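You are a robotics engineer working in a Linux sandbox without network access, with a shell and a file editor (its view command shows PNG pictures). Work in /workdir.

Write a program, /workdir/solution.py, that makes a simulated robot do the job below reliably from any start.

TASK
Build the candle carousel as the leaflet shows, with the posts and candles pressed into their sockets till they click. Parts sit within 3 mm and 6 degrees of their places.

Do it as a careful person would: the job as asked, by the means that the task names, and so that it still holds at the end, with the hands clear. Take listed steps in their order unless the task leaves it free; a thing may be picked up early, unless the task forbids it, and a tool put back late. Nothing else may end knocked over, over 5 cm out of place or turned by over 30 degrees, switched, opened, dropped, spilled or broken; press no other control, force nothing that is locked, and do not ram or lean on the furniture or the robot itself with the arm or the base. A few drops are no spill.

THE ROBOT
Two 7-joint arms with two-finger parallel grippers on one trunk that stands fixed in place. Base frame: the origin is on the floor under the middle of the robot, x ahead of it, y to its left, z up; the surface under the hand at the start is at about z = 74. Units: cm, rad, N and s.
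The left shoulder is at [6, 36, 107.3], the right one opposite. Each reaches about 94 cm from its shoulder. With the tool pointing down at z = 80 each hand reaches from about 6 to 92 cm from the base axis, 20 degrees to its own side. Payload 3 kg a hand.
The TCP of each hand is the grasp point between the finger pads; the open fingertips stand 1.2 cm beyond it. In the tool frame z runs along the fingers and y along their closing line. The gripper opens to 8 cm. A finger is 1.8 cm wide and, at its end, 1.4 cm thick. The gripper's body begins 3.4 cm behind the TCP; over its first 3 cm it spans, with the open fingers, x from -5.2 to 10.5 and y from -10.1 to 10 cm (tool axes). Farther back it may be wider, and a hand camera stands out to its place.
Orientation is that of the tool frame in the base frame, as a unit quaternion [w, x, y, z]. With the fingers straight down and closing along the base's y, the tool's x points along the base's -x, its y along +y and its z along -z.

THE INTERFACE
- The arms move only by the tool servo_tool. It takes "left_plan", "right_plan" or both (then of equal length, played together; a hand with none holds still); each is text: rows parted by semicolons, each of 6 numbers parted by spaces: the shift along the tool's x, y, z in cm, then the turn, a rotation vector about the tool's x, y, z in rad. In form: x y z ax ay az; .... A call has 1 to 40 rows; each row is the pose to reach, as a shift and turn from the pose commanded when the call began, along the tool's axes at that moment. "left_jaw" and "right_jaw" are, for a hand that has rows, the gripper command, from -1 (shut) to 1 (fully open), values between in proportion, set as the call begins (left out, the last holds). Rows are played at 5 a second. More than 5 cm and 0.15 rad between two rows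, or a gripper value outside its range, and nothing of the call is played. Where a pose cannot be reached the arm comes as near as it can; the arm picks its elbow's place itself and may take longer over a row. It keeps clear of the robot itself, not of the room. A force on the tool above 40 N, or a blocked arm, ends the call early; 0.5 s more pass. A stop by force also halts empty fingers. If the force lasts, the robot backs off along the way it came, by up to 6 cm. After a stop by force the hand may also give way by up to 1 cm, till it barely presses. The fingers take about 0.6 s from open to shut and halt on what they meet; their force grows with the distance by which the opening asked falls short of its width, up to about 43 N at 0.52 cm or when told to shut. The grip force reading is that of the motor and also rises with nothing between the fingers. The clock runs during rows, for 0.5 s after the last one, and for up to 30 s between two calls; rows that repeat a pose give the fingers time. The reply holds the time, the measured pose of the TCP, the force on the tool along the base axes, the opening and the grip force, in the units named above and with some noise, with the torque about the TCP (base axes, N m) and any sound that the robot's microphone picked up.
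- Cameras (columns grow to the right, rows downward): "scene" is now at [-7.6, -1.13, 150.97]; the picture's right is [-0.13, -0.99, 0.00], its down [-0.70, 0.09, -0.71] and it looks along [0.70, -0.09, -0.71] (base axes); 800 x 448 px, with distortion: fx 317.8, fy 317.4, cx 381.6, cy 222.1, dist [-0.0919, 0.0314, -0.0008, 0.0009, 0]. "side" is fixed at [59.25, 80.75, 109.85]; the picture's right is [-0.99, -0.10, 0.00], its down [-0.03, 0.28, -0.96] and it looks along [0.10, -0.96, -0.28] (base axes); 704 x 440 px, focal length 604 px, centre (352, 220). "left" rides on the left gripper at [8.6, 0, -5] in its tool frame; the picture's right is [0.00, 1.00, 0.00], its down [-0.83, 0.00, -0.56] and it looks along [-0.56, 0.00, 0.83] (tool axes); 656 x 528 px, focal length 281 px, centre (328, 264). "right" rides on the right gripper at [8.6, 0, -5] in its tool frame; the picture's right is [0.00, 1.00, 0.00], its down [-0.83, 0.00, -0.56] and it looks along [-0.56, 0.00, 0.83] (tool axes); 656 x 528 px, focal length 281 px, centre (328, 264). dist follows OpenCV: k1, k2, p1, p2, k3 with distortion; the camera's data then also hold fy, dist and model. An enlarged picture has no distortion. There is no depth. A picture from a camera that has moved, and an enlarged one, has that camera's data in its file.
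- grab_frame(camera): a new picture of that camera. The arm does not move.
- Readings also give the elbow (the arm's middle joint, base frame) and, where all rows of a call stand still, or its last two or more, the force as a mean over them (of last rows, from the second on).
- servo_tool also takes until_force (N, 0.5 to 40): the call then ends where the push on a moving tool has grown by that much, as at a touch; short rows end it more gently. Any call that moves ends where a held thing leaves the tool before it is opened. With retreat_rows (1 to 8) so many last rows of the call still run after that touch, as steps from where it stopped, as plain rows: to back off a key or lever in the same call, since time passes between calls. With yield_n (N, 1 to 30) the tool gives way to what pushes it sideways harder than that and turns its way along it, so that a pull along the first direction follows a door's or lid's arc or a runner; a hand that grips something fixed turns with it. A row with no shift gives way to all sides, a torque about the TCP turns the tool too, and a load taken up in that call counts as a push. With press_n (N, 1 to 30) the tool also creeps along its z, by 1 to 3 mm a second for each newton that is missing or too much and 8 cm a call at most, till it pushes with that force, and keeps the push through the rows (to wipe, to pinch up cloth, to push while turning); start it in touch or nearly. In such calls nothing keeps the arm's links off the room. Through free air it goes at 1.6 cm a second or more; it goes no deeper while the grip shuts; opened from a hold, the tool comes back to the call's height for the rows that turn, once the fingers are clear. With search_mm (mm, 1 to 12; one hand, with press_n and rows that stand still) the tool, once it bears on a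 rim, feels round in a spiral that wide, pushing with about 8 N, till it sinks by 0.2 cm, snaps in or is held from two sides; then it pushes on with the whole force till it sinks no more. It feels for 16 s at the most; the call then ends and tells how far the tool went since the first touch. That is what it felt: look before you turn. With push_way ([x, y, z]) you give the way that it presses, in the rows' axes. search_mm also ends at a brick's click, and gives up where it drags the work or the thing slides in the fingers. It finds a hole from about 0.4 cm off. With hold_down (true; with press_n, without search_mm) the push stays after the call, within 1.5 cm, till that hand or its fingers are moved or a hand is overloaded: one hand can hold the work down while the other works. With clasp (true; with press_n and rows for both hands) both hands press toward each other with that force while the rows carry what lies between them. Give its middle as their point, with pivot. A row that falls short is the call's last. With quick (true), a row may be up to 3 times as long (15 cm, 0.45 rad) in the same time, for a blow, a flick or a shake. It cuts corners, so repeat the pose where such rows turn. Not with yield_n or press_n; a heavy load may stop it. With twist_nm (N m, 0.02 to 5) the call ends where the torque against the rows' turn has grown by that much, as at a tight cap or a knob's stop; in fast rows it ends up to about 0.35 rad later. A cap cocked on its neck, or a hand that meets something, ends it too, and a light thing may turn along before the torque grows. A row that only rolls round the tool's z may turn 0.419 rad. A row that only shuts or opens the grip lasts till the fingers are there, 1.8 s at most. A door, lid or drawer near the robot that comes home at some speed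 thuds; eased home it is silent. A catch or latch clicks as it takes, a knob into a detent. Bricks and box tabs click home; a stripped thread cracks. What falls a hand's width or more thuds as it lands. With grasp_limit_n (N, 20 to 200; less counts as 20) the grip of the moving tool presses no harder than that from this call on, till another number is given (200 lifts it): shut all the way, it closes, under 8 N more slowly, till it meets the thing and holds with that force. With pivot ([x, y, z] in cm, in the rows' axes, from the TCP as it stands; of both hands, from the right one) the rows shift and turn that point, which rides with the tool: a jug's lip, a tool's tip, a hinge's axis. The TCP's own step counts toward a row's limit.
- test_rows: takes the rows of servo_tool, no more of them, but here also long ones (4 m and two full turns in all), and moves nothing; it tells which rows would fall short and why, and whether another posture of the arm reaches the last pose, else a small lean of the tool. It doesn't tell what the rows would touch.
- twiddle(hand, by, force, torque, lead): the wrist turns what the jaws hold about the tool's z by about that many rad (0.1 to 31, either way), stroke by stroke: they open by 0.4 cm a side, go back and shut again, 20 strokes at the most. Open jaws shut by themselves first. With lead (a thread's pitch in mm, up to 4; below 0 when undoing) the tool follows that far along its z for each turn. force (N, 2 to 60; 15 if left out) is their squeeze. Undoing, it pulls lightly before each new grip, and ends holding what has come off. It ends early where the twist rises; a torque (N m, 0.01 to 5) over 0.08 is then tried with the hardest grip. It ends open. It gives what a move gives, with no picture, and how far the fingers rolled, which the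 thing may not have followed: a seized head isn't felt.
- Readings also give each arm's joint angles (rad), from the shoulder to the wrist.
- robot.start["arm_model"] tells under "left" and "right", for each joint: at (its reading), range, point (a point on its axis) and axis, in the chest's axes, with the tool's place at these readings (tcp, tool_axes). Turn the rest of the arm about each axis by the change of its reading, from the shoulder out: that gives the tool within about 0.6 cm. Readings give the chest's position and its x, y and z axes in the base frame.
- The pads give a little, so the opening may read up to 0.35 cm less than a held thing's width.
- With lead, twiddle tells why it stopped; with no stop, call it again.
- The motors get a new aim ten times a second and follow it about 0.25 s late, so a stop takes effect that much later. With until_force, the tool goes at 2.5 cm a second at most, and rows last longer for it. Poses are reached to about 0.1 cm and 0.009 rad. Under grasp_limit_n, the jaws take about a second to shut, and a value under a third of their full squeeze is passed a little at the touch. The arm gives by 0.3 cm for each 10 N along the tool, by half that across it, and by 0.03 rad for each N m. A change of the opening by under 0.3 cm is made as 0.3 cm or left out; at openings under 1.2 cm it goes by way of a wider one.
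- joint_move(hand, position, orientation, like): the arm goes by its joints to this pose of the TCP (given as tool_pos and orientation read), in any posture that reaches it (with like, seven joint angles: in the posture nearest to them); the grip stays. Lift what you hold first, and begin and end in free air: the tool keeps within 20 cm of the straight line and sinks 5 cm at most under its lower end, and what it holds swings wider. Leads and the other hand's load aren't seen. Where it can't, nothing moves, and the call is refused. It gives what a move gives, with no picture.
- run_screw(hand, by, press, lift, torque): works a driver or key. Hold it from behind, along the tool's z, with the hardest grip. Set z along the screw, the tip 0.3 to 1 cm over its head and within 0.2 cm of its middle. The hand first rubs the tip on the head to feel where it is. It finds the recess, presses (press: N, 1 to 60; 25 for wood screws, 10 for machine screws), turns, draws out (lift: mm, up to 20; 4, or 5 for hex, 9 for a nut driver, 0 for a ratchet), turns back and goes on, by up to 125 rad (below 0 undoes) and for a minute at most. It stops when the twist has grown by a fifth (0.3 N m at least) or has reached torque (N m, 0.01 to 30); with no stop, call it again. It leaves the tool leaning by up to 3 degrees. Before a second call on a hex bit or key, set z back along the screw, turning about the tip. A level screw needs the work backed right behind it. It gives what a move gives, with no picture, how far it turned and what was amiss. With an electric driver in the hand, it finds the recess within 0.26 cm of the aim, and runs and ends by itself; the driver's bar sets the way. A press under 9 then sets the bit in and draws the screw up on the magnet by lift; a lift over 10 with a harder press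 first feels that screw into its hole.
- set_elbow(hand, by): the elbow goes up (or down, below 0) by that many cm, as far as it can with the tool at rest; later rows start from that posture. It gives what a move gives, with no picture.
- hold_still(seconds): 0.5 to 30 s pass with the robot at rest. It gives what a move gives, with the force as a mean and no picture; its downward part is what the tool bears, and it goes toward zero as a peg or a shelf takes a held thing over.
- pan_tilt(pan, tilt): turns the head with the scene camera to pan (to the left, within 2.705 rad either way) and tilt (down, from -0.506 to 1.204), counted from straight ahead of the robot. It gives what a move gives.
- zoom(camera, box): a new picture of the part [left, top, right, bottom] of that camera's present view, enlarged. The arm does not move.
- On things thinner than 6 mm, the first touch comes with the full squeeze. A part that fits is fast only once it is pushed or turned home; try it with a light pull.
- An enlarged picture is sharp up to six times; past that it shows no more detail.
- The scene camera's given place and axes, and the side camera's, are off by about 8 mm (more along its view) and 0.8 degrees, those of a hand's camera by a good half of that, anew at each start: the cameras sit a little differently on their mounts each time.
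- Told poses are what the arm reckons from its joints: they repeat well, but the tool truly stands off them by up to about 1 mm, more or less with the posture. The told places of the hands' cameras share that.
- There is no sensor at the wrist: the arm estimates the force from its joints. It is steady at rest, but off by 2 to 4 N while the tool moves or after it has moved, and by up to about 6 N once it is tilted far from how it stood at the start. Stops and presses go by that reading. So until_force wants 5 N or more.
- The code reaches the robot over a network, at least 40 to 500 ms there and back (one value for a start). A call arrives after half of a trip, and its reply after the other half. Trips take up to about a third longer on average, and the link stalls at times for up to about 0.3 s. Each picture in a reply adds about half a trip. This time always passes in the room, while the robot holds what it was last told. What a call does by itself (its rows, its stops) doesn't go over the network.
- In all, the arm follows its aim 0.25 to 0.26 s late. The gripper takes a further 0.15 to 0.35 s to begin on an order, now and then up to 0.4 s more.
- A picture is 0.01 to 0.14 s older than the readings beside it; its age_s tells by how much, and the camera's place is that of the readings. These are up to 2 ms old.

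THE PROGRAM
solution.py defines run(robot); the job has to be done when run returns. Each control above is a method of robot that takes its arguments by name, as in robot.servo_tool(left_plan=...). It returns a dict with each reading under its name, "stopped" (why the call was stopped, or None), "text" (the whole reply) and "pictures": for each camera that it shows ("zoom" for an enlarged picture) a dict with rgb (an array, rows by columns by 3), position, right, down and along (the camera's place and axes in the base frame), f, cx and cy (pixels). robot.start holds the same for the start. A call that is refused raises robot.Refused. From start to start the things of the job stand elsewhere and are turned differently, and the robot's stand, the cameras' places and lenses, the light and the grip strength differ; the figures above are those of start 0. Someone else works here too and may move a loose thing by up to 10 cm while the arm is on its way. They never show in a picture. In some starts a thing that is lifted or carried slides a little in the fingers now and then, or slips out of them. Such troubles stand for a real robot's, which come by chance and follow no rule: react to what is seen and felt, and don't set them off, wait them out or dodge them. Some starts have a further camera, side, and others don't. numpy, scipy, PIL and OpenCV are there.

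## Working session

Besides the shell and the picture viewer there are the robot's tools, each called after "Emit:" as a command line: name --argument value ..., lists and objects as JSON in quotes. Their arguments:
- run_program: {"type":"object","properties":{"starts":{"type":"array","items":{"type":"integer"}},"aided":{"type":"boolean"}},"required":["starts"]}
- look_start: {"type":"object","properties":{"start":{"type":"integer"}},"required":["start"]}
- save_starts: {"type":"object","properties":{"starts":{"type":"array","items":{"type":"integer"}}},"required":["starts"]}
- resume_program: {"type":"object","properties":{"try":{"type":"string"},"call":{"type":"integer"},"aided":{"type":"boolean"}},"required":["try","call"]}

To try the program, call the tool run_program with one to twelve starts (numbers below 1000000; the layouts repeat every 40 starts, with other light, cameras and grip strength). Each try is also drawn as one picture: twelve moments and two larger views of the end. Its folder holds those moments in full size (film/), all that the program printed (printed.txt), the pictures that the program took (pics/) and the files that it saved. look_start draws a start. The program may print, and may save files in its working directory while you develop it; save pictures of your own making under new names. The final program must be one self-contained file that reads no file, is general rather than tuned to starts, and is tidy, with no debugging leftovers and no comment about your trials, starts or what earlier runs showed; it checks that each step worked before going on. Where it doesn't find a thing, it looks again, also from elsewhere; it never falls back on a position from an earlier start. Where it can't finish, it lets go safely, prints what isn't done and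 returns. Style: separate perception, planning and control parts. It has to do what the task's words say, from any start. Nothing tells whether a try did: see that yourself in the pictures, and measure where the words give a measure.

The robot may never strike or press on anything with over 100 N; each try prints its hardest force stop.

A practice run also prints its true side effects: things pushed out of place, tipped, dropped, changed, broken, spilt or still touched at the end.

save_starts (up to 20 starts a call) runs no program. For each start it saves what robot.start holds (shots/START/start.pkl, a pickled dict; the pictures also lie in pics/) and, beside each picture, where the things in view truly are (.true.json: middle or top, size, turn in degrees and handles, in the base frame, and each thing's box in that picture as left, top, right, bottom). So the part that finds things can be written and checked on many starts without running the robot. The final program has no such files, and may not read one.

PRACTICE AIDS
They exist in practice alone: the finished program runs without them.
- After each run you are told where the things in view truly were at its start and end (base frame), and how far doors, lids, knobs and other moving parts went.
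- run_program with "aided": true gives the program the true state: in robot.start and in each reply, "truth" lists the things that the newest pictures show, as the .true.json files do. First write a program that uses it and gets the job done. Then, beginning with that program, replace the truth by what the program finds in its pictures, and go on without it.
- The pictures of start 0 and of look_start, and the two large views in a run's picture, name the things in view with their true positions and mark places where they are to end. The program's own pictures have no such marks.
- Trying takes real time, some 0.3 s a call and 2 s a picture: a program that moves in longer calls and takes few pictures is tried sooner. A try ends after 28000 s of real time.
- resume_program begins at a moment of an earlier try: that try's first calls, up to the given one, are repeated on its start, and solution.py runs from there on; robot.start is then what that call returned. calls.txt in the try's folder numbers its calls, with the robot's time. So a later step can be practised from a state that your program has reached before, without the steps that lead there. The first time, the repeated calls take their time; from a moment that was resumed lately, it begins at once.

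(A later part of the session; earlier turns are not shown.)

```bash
        return self.part.at @ self.hold @ pose(rotation=rot(self.roll * EX))


def cheapest(plans):
    return min((plan for plan in plans if plan and plan.cost < math.inf),
               key=lambda plan: plan.cost, default=None)


class Planner:
    """Chooses how parts are handled. Its whim, which the job raises after each setback, blurs the
    costs, so that a step which failed is not tried in the same way again."""

    def __init__(self, world, hands):
        self.world, self.hands = world, hands
        self.whim, self.chance = 0.0, np.random.default_rng(0)

    def blur(self):
        return self.whim * self.chance.random()

    def space(self, hand, part):
        return Space(hand.chain, self.world.things(*self.world.family(part)))

    def placing(self, hand, part, hold, gap, seats):
        """The least awkward way to put a part that is held like this into one of the seats."""
        kind, space = part.kind, self.space(hand, part)
        turns = np.arange(kind.folds) * kind.period if kind.folds else SPINS
        goals = [(seat, seat.at @ flat(0, 0, 0, turn)) for seat in seats for turn in turns]
        return cheapest(Placing(stance_cost(space, hand.joints, goal @ hold, gap, kind.entry + 4)
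                                + self.blur(), seat, goal @ hold, goal) for seat, goal in goals)

    def holds(self, hand, part, seats, worth=lambda hold, grip, cost: True):
        """The ways to hold a part by which the hand can put it into one of the seats."""
        kind, itself = part.kind, Space(None, [Thing(part.shape, np.eye(4))])
        choices = [(grip, pitch) for grip in kind.grips for pitch in grip.pitches]
        for rank, (grip, pitch) in enumerate(choices):
            placings = {}
            for spin in (0, math.pi) if kind.flats else SPINS:
                hold = pose(grip.point, tool_axes(spin, pitch))
                cost = 0.4 * rank + 1.5 * (kind is VANE and spin > 0)
                if not worth(hold, grip, cost) or itself.hand_room(hold, grip.opening) < 0.05:
                    continue
                key = round(wrap(spin + 0.01, kind.period), 2) if kind.folds else 0
                if key not in placings:
                    placings[key] = self.placing(hand, part, hold, grip.opening, seats)
                if placings[key]:
                    yield Picking(cost + placings[key].cost, hand, part, grip, hold, 0,
                                  placings[key])

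    def picking(self, part, seats):
        """The least awkward way to take a part straight to one of the seats, or None."""
        best, rolls = None, (0, -4 * DEG, 4 * DEG) if part.kind.flats and part.host else (0,)
        for hand in sorted(self.hands, key=lambda hand: -hand.sign * part.middle[1]):
            space, bias = self.space(hand, part), max(0, -0.06 * hand.sign * part.middle[1])

            @functools.lru_cache(maxsize=None)
            def approach(hold, grip):
                ways = [Picking(0, hand, part, grip, np.reshape(hold, (4, 4)), roll) for roll in rolls]
                return min((stance_cost(space, hand.joints, way.tool, grip.opening, 6)
                            + 4 * abs(way.roll) + bias + self.blur(), way.roll) for way in ways)

            def worth(hold, grip, cost):
                limit = best.cost if best else math.inf
                return cost + bias < limit and cost + approach(tuple(hold.flat), grip)[0] < limit

            for plan in self.holds(hand, part, seats, worth):
                cost, plan.roll = approach(tuple(plan.hold.flat), plan.grip)
                plan.cost += cost
                best = cheapest([best, plan])
        return best

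    def rescue(self, part, seats):
        """A way to pick up a fallen part so that the other hand can take it over, or None."""
        grip, plans = part.kind.spare, []
        if not grip:
            return None
        heading = math.atan2(*(part.at[:2, :3] @ part.kind.long_axis)[::-1])
        for hand in self.hands:
            space = self.space(hand, part)
            for (rank, pitch), way in itertools.product(enumerate(grip.pitches), (0, math.pi)):
                tool = pose(part.point(*grip.point) + 0.8 * EZ, tool_axes(heading + way, pitch))
                tool = shifted(tool, np.clip(0.12 - over_table(tool, grip.opening), 0, 0.3) * EZ)
                if Space(None, [part]).hand_room(tool, grip.opening) > 0.05:
                    cost = stance_cost(space, hand.joints, tool, grip.opening, 6) + self.blur()
                    plans.append(Picking(cost + 0.15 * rank, hand, part, grip, inv(part.at) @ tool))
        best = None
        for plan in sorted(plans, key=lambda plan: plan.cost):
            if plan.cost + 1.5 >= (best.cost if best else math.inf):
                break
            taking = self.handover(plan.hand, part, plan.hold, grip.opening, seats)[0]
            plan.cost += taking.cost if taking else math.inf
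            best = cheapest([best, plan])
        return best

    def handover(self, giver, part, held_by, gap, seats):
        """How the other hand can take over a part that the giver holds like this, and the pose of
        the part in the air for it; two Nones if there is no way."""
        taker = giver.other
        body = Space(None, [Thing(hand_shape(round(gap, 1)), held_by)])

        def between(hold, grip):
            """The room between the hands as the one comes and the other goes."""
            poses = [*(drawn_back(hold, way) for way in (0, 2, 4, 8)),
                     *(shifted(hold, way * held_by[:3, 2]) for way in (2, 4, 8))]
            return min(body.hand_room(tool, grip.opening) for tool in poses)

        plans = list(self.holds(taker, part, seats, lambda hold, grip, _: between(hold, grip) > 0.2))
        for plan in plans:
            plan.cost += 2 * max(0, 1.5 - between(plan.hold, plan.grip)) - plan.placing.cost / 2
        space, options = self.space(giver, part), []
        for plan in sorted(plans, key=lambda plan: plan.cost)[:6]:
            cost, at = min(((meeting_cost(space, giver, at @ held_by, at @ plan.hold), at)
                            for at in meeting_poses(giver, held_by, plan.hold)),
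                           key=lambda option: option[0])
            plan.cost += cost + self.blur()
            options.append((plan, at))
        best = cheapest(plan for plan, _ in options)
        return next((option for option in options if option[0] is best), (None, None))


def meeting_poses(giver, held_by, hold):
    """Poses of a part in mid-air at which each hand comes to it from its own side."""
    def frame(down, across):
        return np.c_[across, down, np.cross(across, down)]

    across = unit(held_by[:3, 2] - hold[:3, 2])
    down = unit(np.cross(across, np.cross(held_by[:3, 2] + 0.01 * held_by[:3, 0], across)))
    facing = frame(-EZ, -giver.sign * EY) @ frame(down, across).T
    middle = (held_by[:3, 3] + hold[:3, 3]) / 2
    for place, yaw, tip in itertools.product(MEETING_PLACES, (-30, 0, 30), (0, 30, 60, 90)):
        turn = rot(yaw * DEG * EZ) @ rot(-tip * DEG * EY) @ facing
        yield pose(place - turn @ middle, turn)


def meeting_cost(space, giver, giving, taking):
    """How awkward it is for the two hands to meet at these poses; infinite if they can't."""
    cost, forearms = 0, []
    for hand, tool in ((giver, giving), (giver.other, taking)):
        joints = hand.chain.reach(tool, hand.chain.ready)
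        if hand.chain.slack(joints) < 0.25 or over_table(tool, OPEN) < 6:
            return math.inf
        apart_at = drawn_back(tool, PARTING)
        slack = min(hand.chain.slack(joints), hand.chain.slack(hand.chain.follow(apart_at, joints)))
        forearms.append(hand.chain.forearm(joints))
        if slack < 0.2 or space.hand_room(tool, OPEN) < 3 or space.nearest(forearms[-1], 10) < 9:
            return math.inf
        cost += 4 * max(0, 0.6 - slack) + 0.5 * tilt_of(tool) + 0.1 * np.ptp(joints - hand.chain.ready)
    return cost if cdist(*forearms).min() > 2 * Space.ARM_RADIUS + 4 else math.inf


'''+s[b:]
s=s.replace('''SPINS = np.arange(24) * 15 * DEG
''','''SPINS = np.arange(24) * 15 * DEG
MEETING_PLACES = np.array([(60, 0, 110), (64, 0, 100), (60, 15, 104), (60, -15, 104)])
PARTING = 12.0          # how far the hands draw back from each other round a handover
''')
s=s.replace("def viewpoints(hand, space, target, keys, blockers, other_eye=None):","def viewpoints(hand, space, target, keys, blockers, other_eye, blur):")
s=s.replace('''    first. With another camera's place given, they look at the target from another side."""''','''    first. They look at it from another side than the other hand's camera."""''')
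s=s.replace('''        cost = distance / 12 + math.dist(eye, eye_now) / 40
        if other_eye is not None:
            cost += 6 * abs(sight @ unit(target - other_eye)) ** 2
''','''        cost = (distance / 12 + math.dist(eye, eye_now) / 40 + blur()
                + 6 * abs(sight @ unit(target - other_eye)) ** 2)
''')
a=s.index("def plan_slide("); b=s.index("def free_spots(")
s=s[:a]+'''def plan_slide(hands, world, base, site):
    """The least awkward way to slide the base to the site by one of its wooden sockets."""
    grip, plans = BASE.grips[0], []
    for hand in hands:
        space = Space(hand.chain, world.things(base))
        for end, spin in itertools.product((0, math.pi), SPINS[::2]):
            hold = flat(0, 0, 0, end) @ pose(grip.point, tool_axes(spin))
            start = hand.chain.reach(base.at @ hold, hand.joints)
            if start is None or hand.chain.slack(hand.chain.follow(site @ hold, start)) < 0.3:
                continue
            cost = sum(stance_cost(space, hand.joints, at @ hold, grip.opening, 6)
                       for at in (base.at, site))
            plans.append(Picking(cost + 0.3 * (1 + math.cos(spin)), hand, base, grip, hold))
    return cheapest(plans)


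'''+s[b:]
open(p,'w').write(s)

p='src/f_kin.py'; s=open(p).read()
s=s.replace('''    def __init__(self, model, chest):
        self.zero = np.array(model["at"])
''','''    def __init__(self, model, chest):
        self.zero = np.array(model["at"])
        self.ready = np.array([0.1, 0.13, 0.08, 1.9, 0.0, 1.1, 0.2])    # fingers down, well in reach
''')
open(p,'w').write(s)

p='src/h_control.py'; s=open(p).read()
s=s.replace('''        self.load, self.grip = None, None    # the part in the fingers, and its pose in the tool
''','''        self.load, self.hold = None, None    # the part in the fingers, and the tool's pose in it
        self.grip = None
''')
s=s.replace('''            self.mind_load()
''','''            self.mind_load(reply)
''')
s=s.replace('''    def mind_load(self):''','''    def mind_load(self, reply):''')
s=s.replace('''        part.at = self.tool @ self.grip
        if self.gap < part.kind.width - 0.6:
''','''        part.at = self.tool @ inv(self.hold)
        if self.gap < 0.2 * self.grip.width - 0.04 or "left the tool" in reply["text"]:
''')
a=s.index("    def grasp(self")
s=s[:a]+'''    def grasp(self, part, grip):
        """Shuts the fingers on a part; tells whether they found it as wide as they should."""
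        self.set_gap(0)
        if grip.width - grip.give < self.gap < grip.width + 0.12:
            return True
        self.set_gap(grip.opening)
        return False

    def carry(self, part, grip, hold):
        self.load, self.grip, self.hold, part.held = part, grip, hold, True

    def release(self):
        self.load.held, self.load = False, None
        self.set_gap(self.grip.opening)


'''
s=s.replace("def grasp(self, part, grip):","def grasp(self, grip):")
open(p,'w').write(s)
E
cat > src/j_job.py <<'E'
# ======================================================================================
# The job
# ======================================================================================

# Where the left hand looks from: position, heading and tilt. The right hand mirrors it.
SURVEY = [((64, 20, 108), 0, 0), ((67, 4, 100), -10, 22), ((62, 12, 102), -20, -22),
          ((67, 16, 102), 70, 0), ((68, 10, 102), -90, 0), ((59, 8, 102), -160, 0)]
LOOKOUTS = [((63, 18, 106), -12, 0), ((68, 19, 106), -75, 0), ((64, 30, 104), 30, 0),
            ((72, 19, 106), -130, 0)]
REST = ((60, 46, 104), 0, 0)
PATIENCE = 8            # how many setbacks in a row the job puts up with
STAMINA = 30            # and how many in all
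SEEN = 0.55             # the share of its outline by which a thing counts as seen


def station(hand, position, heading, tilt):
    x, y, z = position
    return pose((x, hand.sign * y, z), tool_axes(hand.sign * heading * DEG, tilt * DEG))


class Job:
    def __init__(self, robot):
        link = Link(robot)
        self.hands = left, right = Hand(link, "left"), Hand(link, "right")
        left.other, right.other = right, left
        self.world = World()
        self.planner = Planner(self.world, self.hands)
        self.overviews = []
        self.seats = []         # where the part in the fingers may go
        self.doubted = []       # parts that are not where the world has them
        self.setbacks = 0       # since a part was last put in its place

    # ---- getting about

    def space(self, hand):
        other = hand.other
        carried = self.world.family(hand.load) if hand.load else []
        return Space(hand.chain, self.world.things(*carried),
                     Space.balls(other.chain, other.tool, other.joints))

    def route(self, hand, goal, gap, margin=1.5):
        load = apply(inv(hand.hold), hand.load.shape.cloud) if hand.load else None
        return plan_route(self.space(hand), hand.tool, hand.joints, goal, max(gap or 0, hand.gap),
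                          load, margin)

    def travel(self, hand, goal, gap=None, make_way=True):
        """Takes the tool to a pose through free air, and sets the fingers on the way."""
        legs = self.route(hand, goal, gap)
        if legs is None and make_way:
            self.rest(hand.other)
            legs = self.route(hand, goal, gap)
        if legs is None:
            legs = self.route(hand, goal, gap, margin=0.7)
        if legs is None:
            self.rest(hand)
            legs = self.route(hand, goal, gap, margin=0.7)
        if legs is None:
            raise Trouble(f"there is no free way for the {hand.side} arm")
        hand.follow(legs, gap)

    def rest(self, hand):
        """Takes a hand aside, where it is in nothing's way."""
        goal = station(hand, *REST)
        if Leg(hand.tool, goal).length > 1:
            hand.follow(self.route(hand, goal, None) or self.route(hand, goal, None, 0.7) or [])

    def rest_both(self):
        """Takes both hands aside; either of them may have to wait for the other."""
        for hand in 2 * self.hands:
            self.rest(hand)

    def watch(self, hand, keys, worker_at):
        """Brings a hand's camera to where it sees the key points when the other hand works there
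        with its tool at this pose; tells whether it found such a place."""
        worker, space = hand.other, self.space(hand)
        joints = worker.chain.reach(worker_at, worker.joints)
        if joints is not None:
            balls = Space.balls(worker.chain, worker_at, joints)
            space.other_arm = np.vstack([space.other_arm, balls])
        blockers = [*self.world.things(worker.load), Thing(hand_shape(2.0), worker_at)]
        for tool in viewpoints(hand, space, keys.mean(0), keys, blockers,
                               (worker_at @ worker.mount)[:3, 3], self.planner.blur):
            if math.dist(tool[:3, 3], hand.tool[:3, 3]) < 4 and hand.gap > OPEN - 0.5:
                return True
            legs = self.route(hand, tool, OPEN)
            if legs:
                hand.follow(legs, OPEN)
                return True
        return False

    def back_off(self):
        """Gets the hands away from whatever they were doing."""
        for hand in sorted(self.hands, key=lambda hand: bool(hand.load)):
            if hand.load and hand.load.kind is BASE:
                hand.release()
            if min(self.space(hand).hand_room(hand.tool, hand.gap) - 1,
                   over_table(hand.tool, hand.gap)) < 2.5 or hand.load:
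                way = -hand.tool[:3, 2] if tilt_of(hand.tool) > 35 * DEG and not hand.load else EZ
                hand.shift(5 * way, 15, row=1.0)
        for hand in self.hands:
            if hand.load:
                self.rest(hand)

    # ---- looking

    def survey(self):
        """Finds the kit, and from the same pictures how each camera sits on its hand."""
        def go(hand, goal):
            roll = (hand.chain.reach(goal, hand.joints) - hand.joints)[Chain.ROLL]
            hand.glide(Leg(hand.tool, goal, abs(roll) > math.pi), OPEN)

        for hand in self.hands:
            go(hand, station(hand, *REST))
        views_by_hand, aside = [], 3 * self.setbacks * np.array([0, 1, 0.5]) % 7
        for hand in self.hands:
            views = []
            for position, heading, tilt in SURVEY:
                go(hand, station(hand, position + aside, heading, tilt))
                if not views:
                    hand.white = table_colour(hand.picture())
                views.append(hand.picture())
            views_by_hand.append(views)
            go(hand, station(hand, *REST))
        world, fixes, missing = read_table(views_by_hand)
        if missing:
            raise Trouble("not found: " + ", ".join(missing))
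        self.world = self.planner.world = world
        for hand, fix in zip(self.hands, fixes):
            hand.fix = hand.fix @ fix
        self.overviews = [views[0] for views in views_by_hand]

    def take_stock(self):
        """Gets the hands clear, checks the loose parts, and looks for those that have gone."""
        world = self.world
        self.back_off()
        eyes = [hand for hand in self.hands if not hand.load]
        for number, lookout in enumerate(LOOKOUTS):
            for hand in eyes:
                self.travel(hand, station(hand, *lookout), OPEN, make_way=number == 0)
            views = [hand.picture() for hand in eyes]
            if number == 0:
                self.overviews = views
                self.doubted += [part for part in world.parts if part.stands_free
                                 and part not in self.doubted
                                 and world.fit_loose(views, part) < SEEN]
            sought = [part for part in self.doubted if len(eyes) == 2 or part.kind is BASE]
            for part in list(sought):
                if self.search(eyes, views, part):
                    sought.remove(part)
                    self.doubted.remove(part)
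            if not sought:
                return
        raise Trouble("not found: " + ", ".join(part.kind.name for part in sought))

    def search(self, eyes, views, part):
        """Looks closely at the likeliest places of a part; tells whether it is at one of them."""
        world, before = self.world, part.at
        for at in [before] * bool(part.host) + likely_places(world, views, part):
            world.move(part, at)
            close = [eye.picture(part.cloud, 3.0) for eye in eyes]
            fit = world.fit_loose if part.kind is BASE else world.fit_anywhere
            if fit(close, part) > SEEN + 0.1:
                world.lodge(part)
                return True
        world.move(part, before)
        return False

    def refresh(self, hand, part):
        """Measures a part anew with the hand that is about to take it; tells how far it was off."""
        world, before = self.world, part.middle
        view = hand.picture(part.cloud, 1.5)
        if part.stands_free:
            found = world.fit_loose([view], part)
        else:
            if part.kind is SPINDLE and lean_of(part.at) < 10 * DEG:
                part.at = part.at @ flat(0, 0, 0, hub_turn(view, part))
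            frame = pose(part.point(*part.kind.grips[0].point))
            freedom = world.freedom(part, (0.2, 0.2, 0.06, 0.02, 0.02, 0.05), frame)
            found = world.fit([view], [part], [freedom])[0]
        if found < SEEN:
            raise Lost(part, "is not where it was")
        return math.dist(before, part.middle)

    def measure_hold(self, hand, eyes, fit):
        """Measures how the part sits in a hand; tells how far it was off."""
        part, before = hand.load, hand.load.cloud
        if fit([eye.picture(before, 2.5) for eye in eyes], part) < SEEN:
            part.at = hand.tool @ inv(hand.hold)
            raise Trouble(f"the {part.kind.name} is not seen well in the fingers")
        hand.hold = inv(part.at) @ hand.tool
        return cKDTree(before).query(part.cloud)[0].max()

    def check_base(self, hand, seat):
        """Makes sure that the carousel still stands where it stood."""
        base = self.world.of_kind(BASE)[0]
        view = hand.picture(np.vstack([base.cloud, seat.at[:3, 3]]), 1.5)
        if self.world.fit_loose([view], base) < SEEN:
            raise Lost(base, "is not where it was")

    def check_seated(self, hand, part):
        """Makes sure that a part that was let go of sits in its seat."""
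        seat, kind, world = part.seat, part.kind, self.world
        views = [eye.picture(part.cloud, 1.5) for eye in (hand, hand.other)]
        fits = []
        for at in (seat.nearest(part.at) @ kind.droop, part.at):
            world.move(part, at)
            play = world.freedom(part, (0.15, 0.15, 0.3, 0.03, 0.03, 0.08))
            fits.append((world.fit_at_seat(views, part, play, seat), part.at))
            if fits[-1][0] > 0.8:
                break
        found, at = max(fits, key=lambda fit: fit[0])
        world.move(part, at)
        if found < SEEN or not seat.holds(part.at) or part.clicked != kind.clicks:
            part.seat = None
            raise Lost(part, "does not sit right")

    # ---- handling

    def take_hold(self, picking):
        hand, part = picking.hand, picking.part
        self.travel(hand, shifted(picking.tool, 6 * EZ), picking.grip.opening)
        if self.refresh(hand, part) > 1.0:
            raise Trouble(f"the {part.kind.name} has been moved")
        hand.glide(Leg(hand.tool, shifted(picking.tool, 5 * EZ)))
        if hand.feel(picking.tool, 8) > 0.3 or not hand.grasp(picking.grip):
            raise Lost(part, "could not be taken")
        hand.carry(part, picking.grip, picking.hold)

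    def pick(self, picking, seats):
        """Grasps a part that is bound for one of the seats, and lifts it clear of its host."""
        hand, part, self.seats = picking.hand, picking.part, seats
        self.take_hold(picking)
        lift, way, start = 1.3, EZ, hand.aim
        if part.host and lean_of(part.at) < 15 * DEG:
            lift += max(0, part.host.cloud[:, 2].max() - part.cloud[:, 2].min())
            way = part.at[:3, 2]
        host, part.host, part.clicked = part.host, None, False
        if hand.shift(lift * way, 15) > 0.5:
            hand.feel(start, 7)
            part.host = host
            self.withdraw(hand)
            raise Lost(part, "does not come free")

    def withdraw(self, hand):
        hand.release()
        hand.glide(Leg(hand.tool, shifted(hand.tool, 6 * EZ)))
        hand.raise_elbow()

    def set_down(self, hand, tool):
        """Puts the part in the fingers on the table, which it touches at this pose of the tool."""
        part = hand.load
        self.travel(hand, shifted(tool, 3 * EZ))
        hand.shift(-4.5 * EZ, 7, row=0.25)
        self.withdraw(hand)
        self.world.move(part, shifted(part.at, (TABLE - part.cloud[:, 2].min()) * EZ))
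        self.world.lodge(part)
        self.refresh(hand, part)

    def lay_down(self, hand):
        """Gets rid of the part in the fingers, however it is held."""
        part, tool = hand.load, station(hand, *REST)
        if tilt_of(hand.hold) < 50 * DEG:
            tool[:3, :3] = rot(-yaw_of(hand.hold @ inv(tool)) * EZ) @ hand.hold[:3, :3]
        load = apply(inv(hand.hold), part.shape.cloud)
        tool = shifted(tool, -over_table(tool, hand.gap, load) * EZ)
        offset = tool[:3, 3] - apply(tool, load).mean(0)
        for seat in free_spots(self.world, part, [], self.overviews):
            tool[:2, 3] = (apply(seat.at, part.shape.middle) + offset)[:2]
            if stance_cost(self.planner.space(hand, part), hand.joints, tool, OPEN / 2, 6) < 9:
                return self.set_down(hand, tool)
        raise Trouble(f"there is no room to put the {part.kind.name} down")

    def hand_over(self, giver, taking, at):
        """Passes the part in the giver's fingers to the other hand, with the part at this pose."""
        taker, part = giver.other, giver.load
        self.travel(giver, at @ giver.hold)
        self.travel(taker, drawn_back(taking.tool, PARTING), taking.grip.opening, make_way=False)
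        before = part.at
        if self.measure_hold(giver, (taker, giver), self.world.fit_anywhere) > 0.6:
            return
        if not part.kind.folds or part.kind is SPINDLE:
            part.at = turned(before, swing(before[:3, 2], part.at[:3, 2]), before[:3, 3])
        taker.glide(Leg(taker.tool, drawn_back(taking.tool, 5)))
        self.measure_hold(giver, (taker, giver), self.world.fit_closely)
        if taker.feel(taking.tool, 8) > 0.3 or not taker.grasp(taking.grip):
            taker.feel(drawn_back(taker.aim, PARTING), 15, row=1.0)
            raise Trouble(f"the {part.kind.name} could not be taken over")
        giver.release()
        taker.carry(part, taking.grip, taking.hold)
        giver.feel(drawn_back(giver.aim, PARTING), 15, row=1.0)
        self.rest(giver)

    # ---- building

    def bring_base(self):
        """Slides the base to where both arms reach all of its sockets. If a part is in the way,
        picks up that one instead."""
        world = self.world
        base = world.of_kind(BASE)[0]
        site, in_the_way = plan_site(world, base)
        if in_the_way:
            part = in_the_way[0]
            return self.fetch([part], free_spots(world, part, sweep(base, site), self.overviews))
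        picking = plan_slide(self.hands, world, base, site)
        if not picking:
            raise Trouble("neither hand reaches the base")
        hand = picking.hand
        self.take_hold(picking)
        hand.play(Leg(hand.tool, site @ picking.hold).poses(0.8, 0.05))
        self.withdraw(hand)
        self.refresh(hand, base)

    def fetch(self, parts, seats):
        """Picks up the first of these parts that can be brought to one of the seats."""
        for part in parts:
            picking = self.planner.picking(part, seats) or self.planner.rescue(part, seats)
            if picking:
                if picking.placing:
                    self.attend(picking.hand, picking.placing)
                return self.pick(picking, seats)
        raise Trouble(f"neither hand can take the {parts[0].kind.name} to its place")

    def attend(self, hand, placing):
        """Brings the other hand to where it sees this one put a part into its seat."""
        seat = placing.seat
        if not seat.guides:
            return
        rise = (seat.kind.entry + HOVER) * EZ
        task = key_points(seat.kind, shifted(placing.goal, rise)), shifted(placing.tool, rise)
        if not self.watch(hand.other, *task):
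            self.rest_both()
            if not self.watch(hand.other, *task):
                raise Trouble(f"the {hand.other.side} hand finds no place to look from")

    def forward(self, hand):
        """Takes the part in the fingers one step on: into its seat if it is held in a way that
        allows it, else into the other hand, else back onto the table."""
        part, planner, gap = hand.load, self.planner, hand.grip.opening
        placing = planner.placing(hand, part, hand.hold, gap, self.seats)
        if placing and self.setbacks < PATIENCE - 3:
            if placing.seat.guides:
                return self.deliver(hand, placing)
            return self.set_down(hand, placing.tool)
        taking, at = planner.handover(hand, part, hand.hold, gap, self.seats)
        if taking:
            return self.hand_over(hand, taking, at)
        return self.lay_down(hand)

    def deliver(self, hand, placing):
        """Puts the part in the fingers into a seat."""
        part, seat, watcher = hand.load, placing.seat, hand.other
        self.attend(hand, placing)
        self.check_base(watcher, seat)
        lookout = watcher.tool
        self.travel(hand, shifted(seat.nearest(placing.goal) @ hand.hold,
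                                  (part.kind.entry + HOVER + 2) * EZ))
        if Leg(lookout, watcher.tool).length > 1:
            self.attend(hand, placing)
        held = functools.partial(self.world.fit_held, tool=hand.tool)
        if self.measure_hold(hand, (hand, watcher), held) > 0.8:
            return
        self.line_up(hand, seat)
        self.insert(hand, seat)
        part.host, part.seat = seat.host, seat
        self.withdraw(hand)
        self.check_seated(hand, part)
        self.setbacks = self.planner.whim = 0

    def line_up(self, hand, seat):
        """Brings the part in the fingers right over its seat, by the pictures of both hands."""
        part, kind, close = hand.load, hand.load.kind, False
        for _ in range(5):
            goal = seat.nearest(part.at) @ flat(0, 0, kind.entry + HOVER)
            if hand.feel(goal @ hand.hold, 7) > 0.3:
                hand.shift(0.7 * EZ, 15)
            elif close:
                return
            target = key_points(kind, part.at).mean(0)
            views = [eye.picture(target, kind.window) for eye in (hand, hand.other)]
            in_fingers = Freedom((0.3, 0.06, 0.3, 0.012, 0.05, 0.02), (part, hand.tool))
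            if self.world.fit_at_seat(views, part, in_fingers, seat) < SEEN:
                raise Trouble(f"the {kind.name} or its place is not seen")
            hand.hold = inv(part.at) @ hand.tool
            side, height, lean, turn = seat.error(part.at)
            close = side < 0.2 and abs(height - kind.entry - HOVER) < 0.35 and math.hypot(lean, turn) < 0.03
        raise Trouble(f"the {kind.name} does not come over its place")

    def insert(self, hand, seat):
        """Lowers the part into its seat and, where it has to click, presses it home."""
        part, kind, down = hand.load, hand.load.kind, -seat.at[:3, 2]

        def lower_to(height, row):
            """Tells whether the part got down to about this height above its seat."""
            for stuck in (False, True):
                if stuck:
                    hand.wiggle(down)
                hand.shift((seat.error(part.at)[1] - height + 0.5) * down, 7, row)
                if seat.error(part.at)[1] < height + kind.proud:
                    return True
            return False

        marks = [(kind.entry - 1.2, 0.15), (2.6, 0.5)] if kind is SPINDLE else []
        if not all(lower_to(*mark) for mark in (*marks, (0, 0.15))):
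            hand.shift(-(kind.entry + HOVER - seat.error(part.at)[1]) * down, 15)
            raise Trouble(f"the {kind.name} does not go in")
        part.clicked = kind.clicks and any(hand.press(down, force) for force in (26, 34))

    def advance(self):
        """Does the next thing that is to be done; tells whether there was one."""
        world = self.world
        holder = next((hand for hand in self.hands if hand.load), None)
        if holder:
            self.forward(holder)
        elif self.doubted:
            self.take_stock()
        elif not well_placed(world.of_kind(BASE)[0]) and not any(p.clicked for p in world.parts):
            self.bring_base()
        elif world.open_stages():
            seats = world.open_stages()[0]
            self.fetch(world.spares(seats[0].kind), seats)
        else:
            return False
        return True

    def build(self):
        """Works through the leaflet; after any trouble it looks again before it goes on."""
        for _ in range(STAMINA):
            try:
                if self.world.parts:
                    self.take_stock()
                else:
                    self.survey()
                while self.advance():
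                    pass
                return self.rest_both()
            except Trouble as trouble:
                print(trouble)
                if isinstance(trouble, Lost) and trouble.part not in self.doubted:
                    self.doubted.append(trouble.part)
                self.setbacks += 1
                self.planner.whim = 0.7 * (self.setbacks - 1)
                if self.setbacks > PATIENCE:
                    break


def run(robot):
    Job(robot).build()
E
python3 - <<'E'
p='/workdir/dev/src/h_control.py'; s=open(p).read()
s=s.replace('''    def feel(self, goal''','''    def follow(self, legs, gap=None):
        """Follows a route; the fingers are set once they are clear of where they were."""
        for number, leg in enumerate(legs):
            self.glide(leg, gap if number == min(1, len(legs) - 1) else None)
        if gap is not None and abs(self.gap - gap) > 0.4:
            self.set_gap(gap)

    def feel(self, goal''')
open(p,'w').write(s)
p='/workdir/dev/src/e_world.py'; s=open(p).read()
s=s.replace('''    def bare_places(self):''','''    def spares(self, kind):
        """The parts of a kind that are not built in, in the order in which they are best taken:
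        stray ones first, and of the vanes the hardest to reach while all seats are still free."""
        far_first = -1 if kind is VANE else 1
        return sorted((part for part in self.of_kind(kind) if not part.seat),
                      key=lambda part: (part.host in self.racks, far_first * part.middle[0]))

    def bare_places(self):''')
s=s.replace("def hub_turn(view, spindle, blockers):","def hub_turn(view, spindle):").replace("for blocker in (spindle, *blockers, *view.blockers):","for blocker in (spindle, *view.blockers):")
s=s.replace('''        starts = [at] if kind.twin is None else [at, kind.double(at)]
        found = self.fit_best(views, part, starts,
                              lambda: self.freedom(part, [0.3] * 3 + [0.1] * 3, pose(part.middle)))
''','''        found = self.fit_closely(views, part, [at] if kind.twin is None else [at, kind.double(at)])
''')
s=s.replace('''    def fit_anywhere(self''','''    def fit_closely(self, views, part, starts=None):
        """Fits a part that may be a little off in any way."""
        return self.fit_best(views, part, starts or [part.at],
                             lambda: self.freedom(part, [0.3] * 3 + [0.1] * 3, pose(part.middle)))

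    def fit_anywhere(self''')
open(p,'w').write(s)
E
./mk.sh
```

```text
2381 /workdir/solution.py
```

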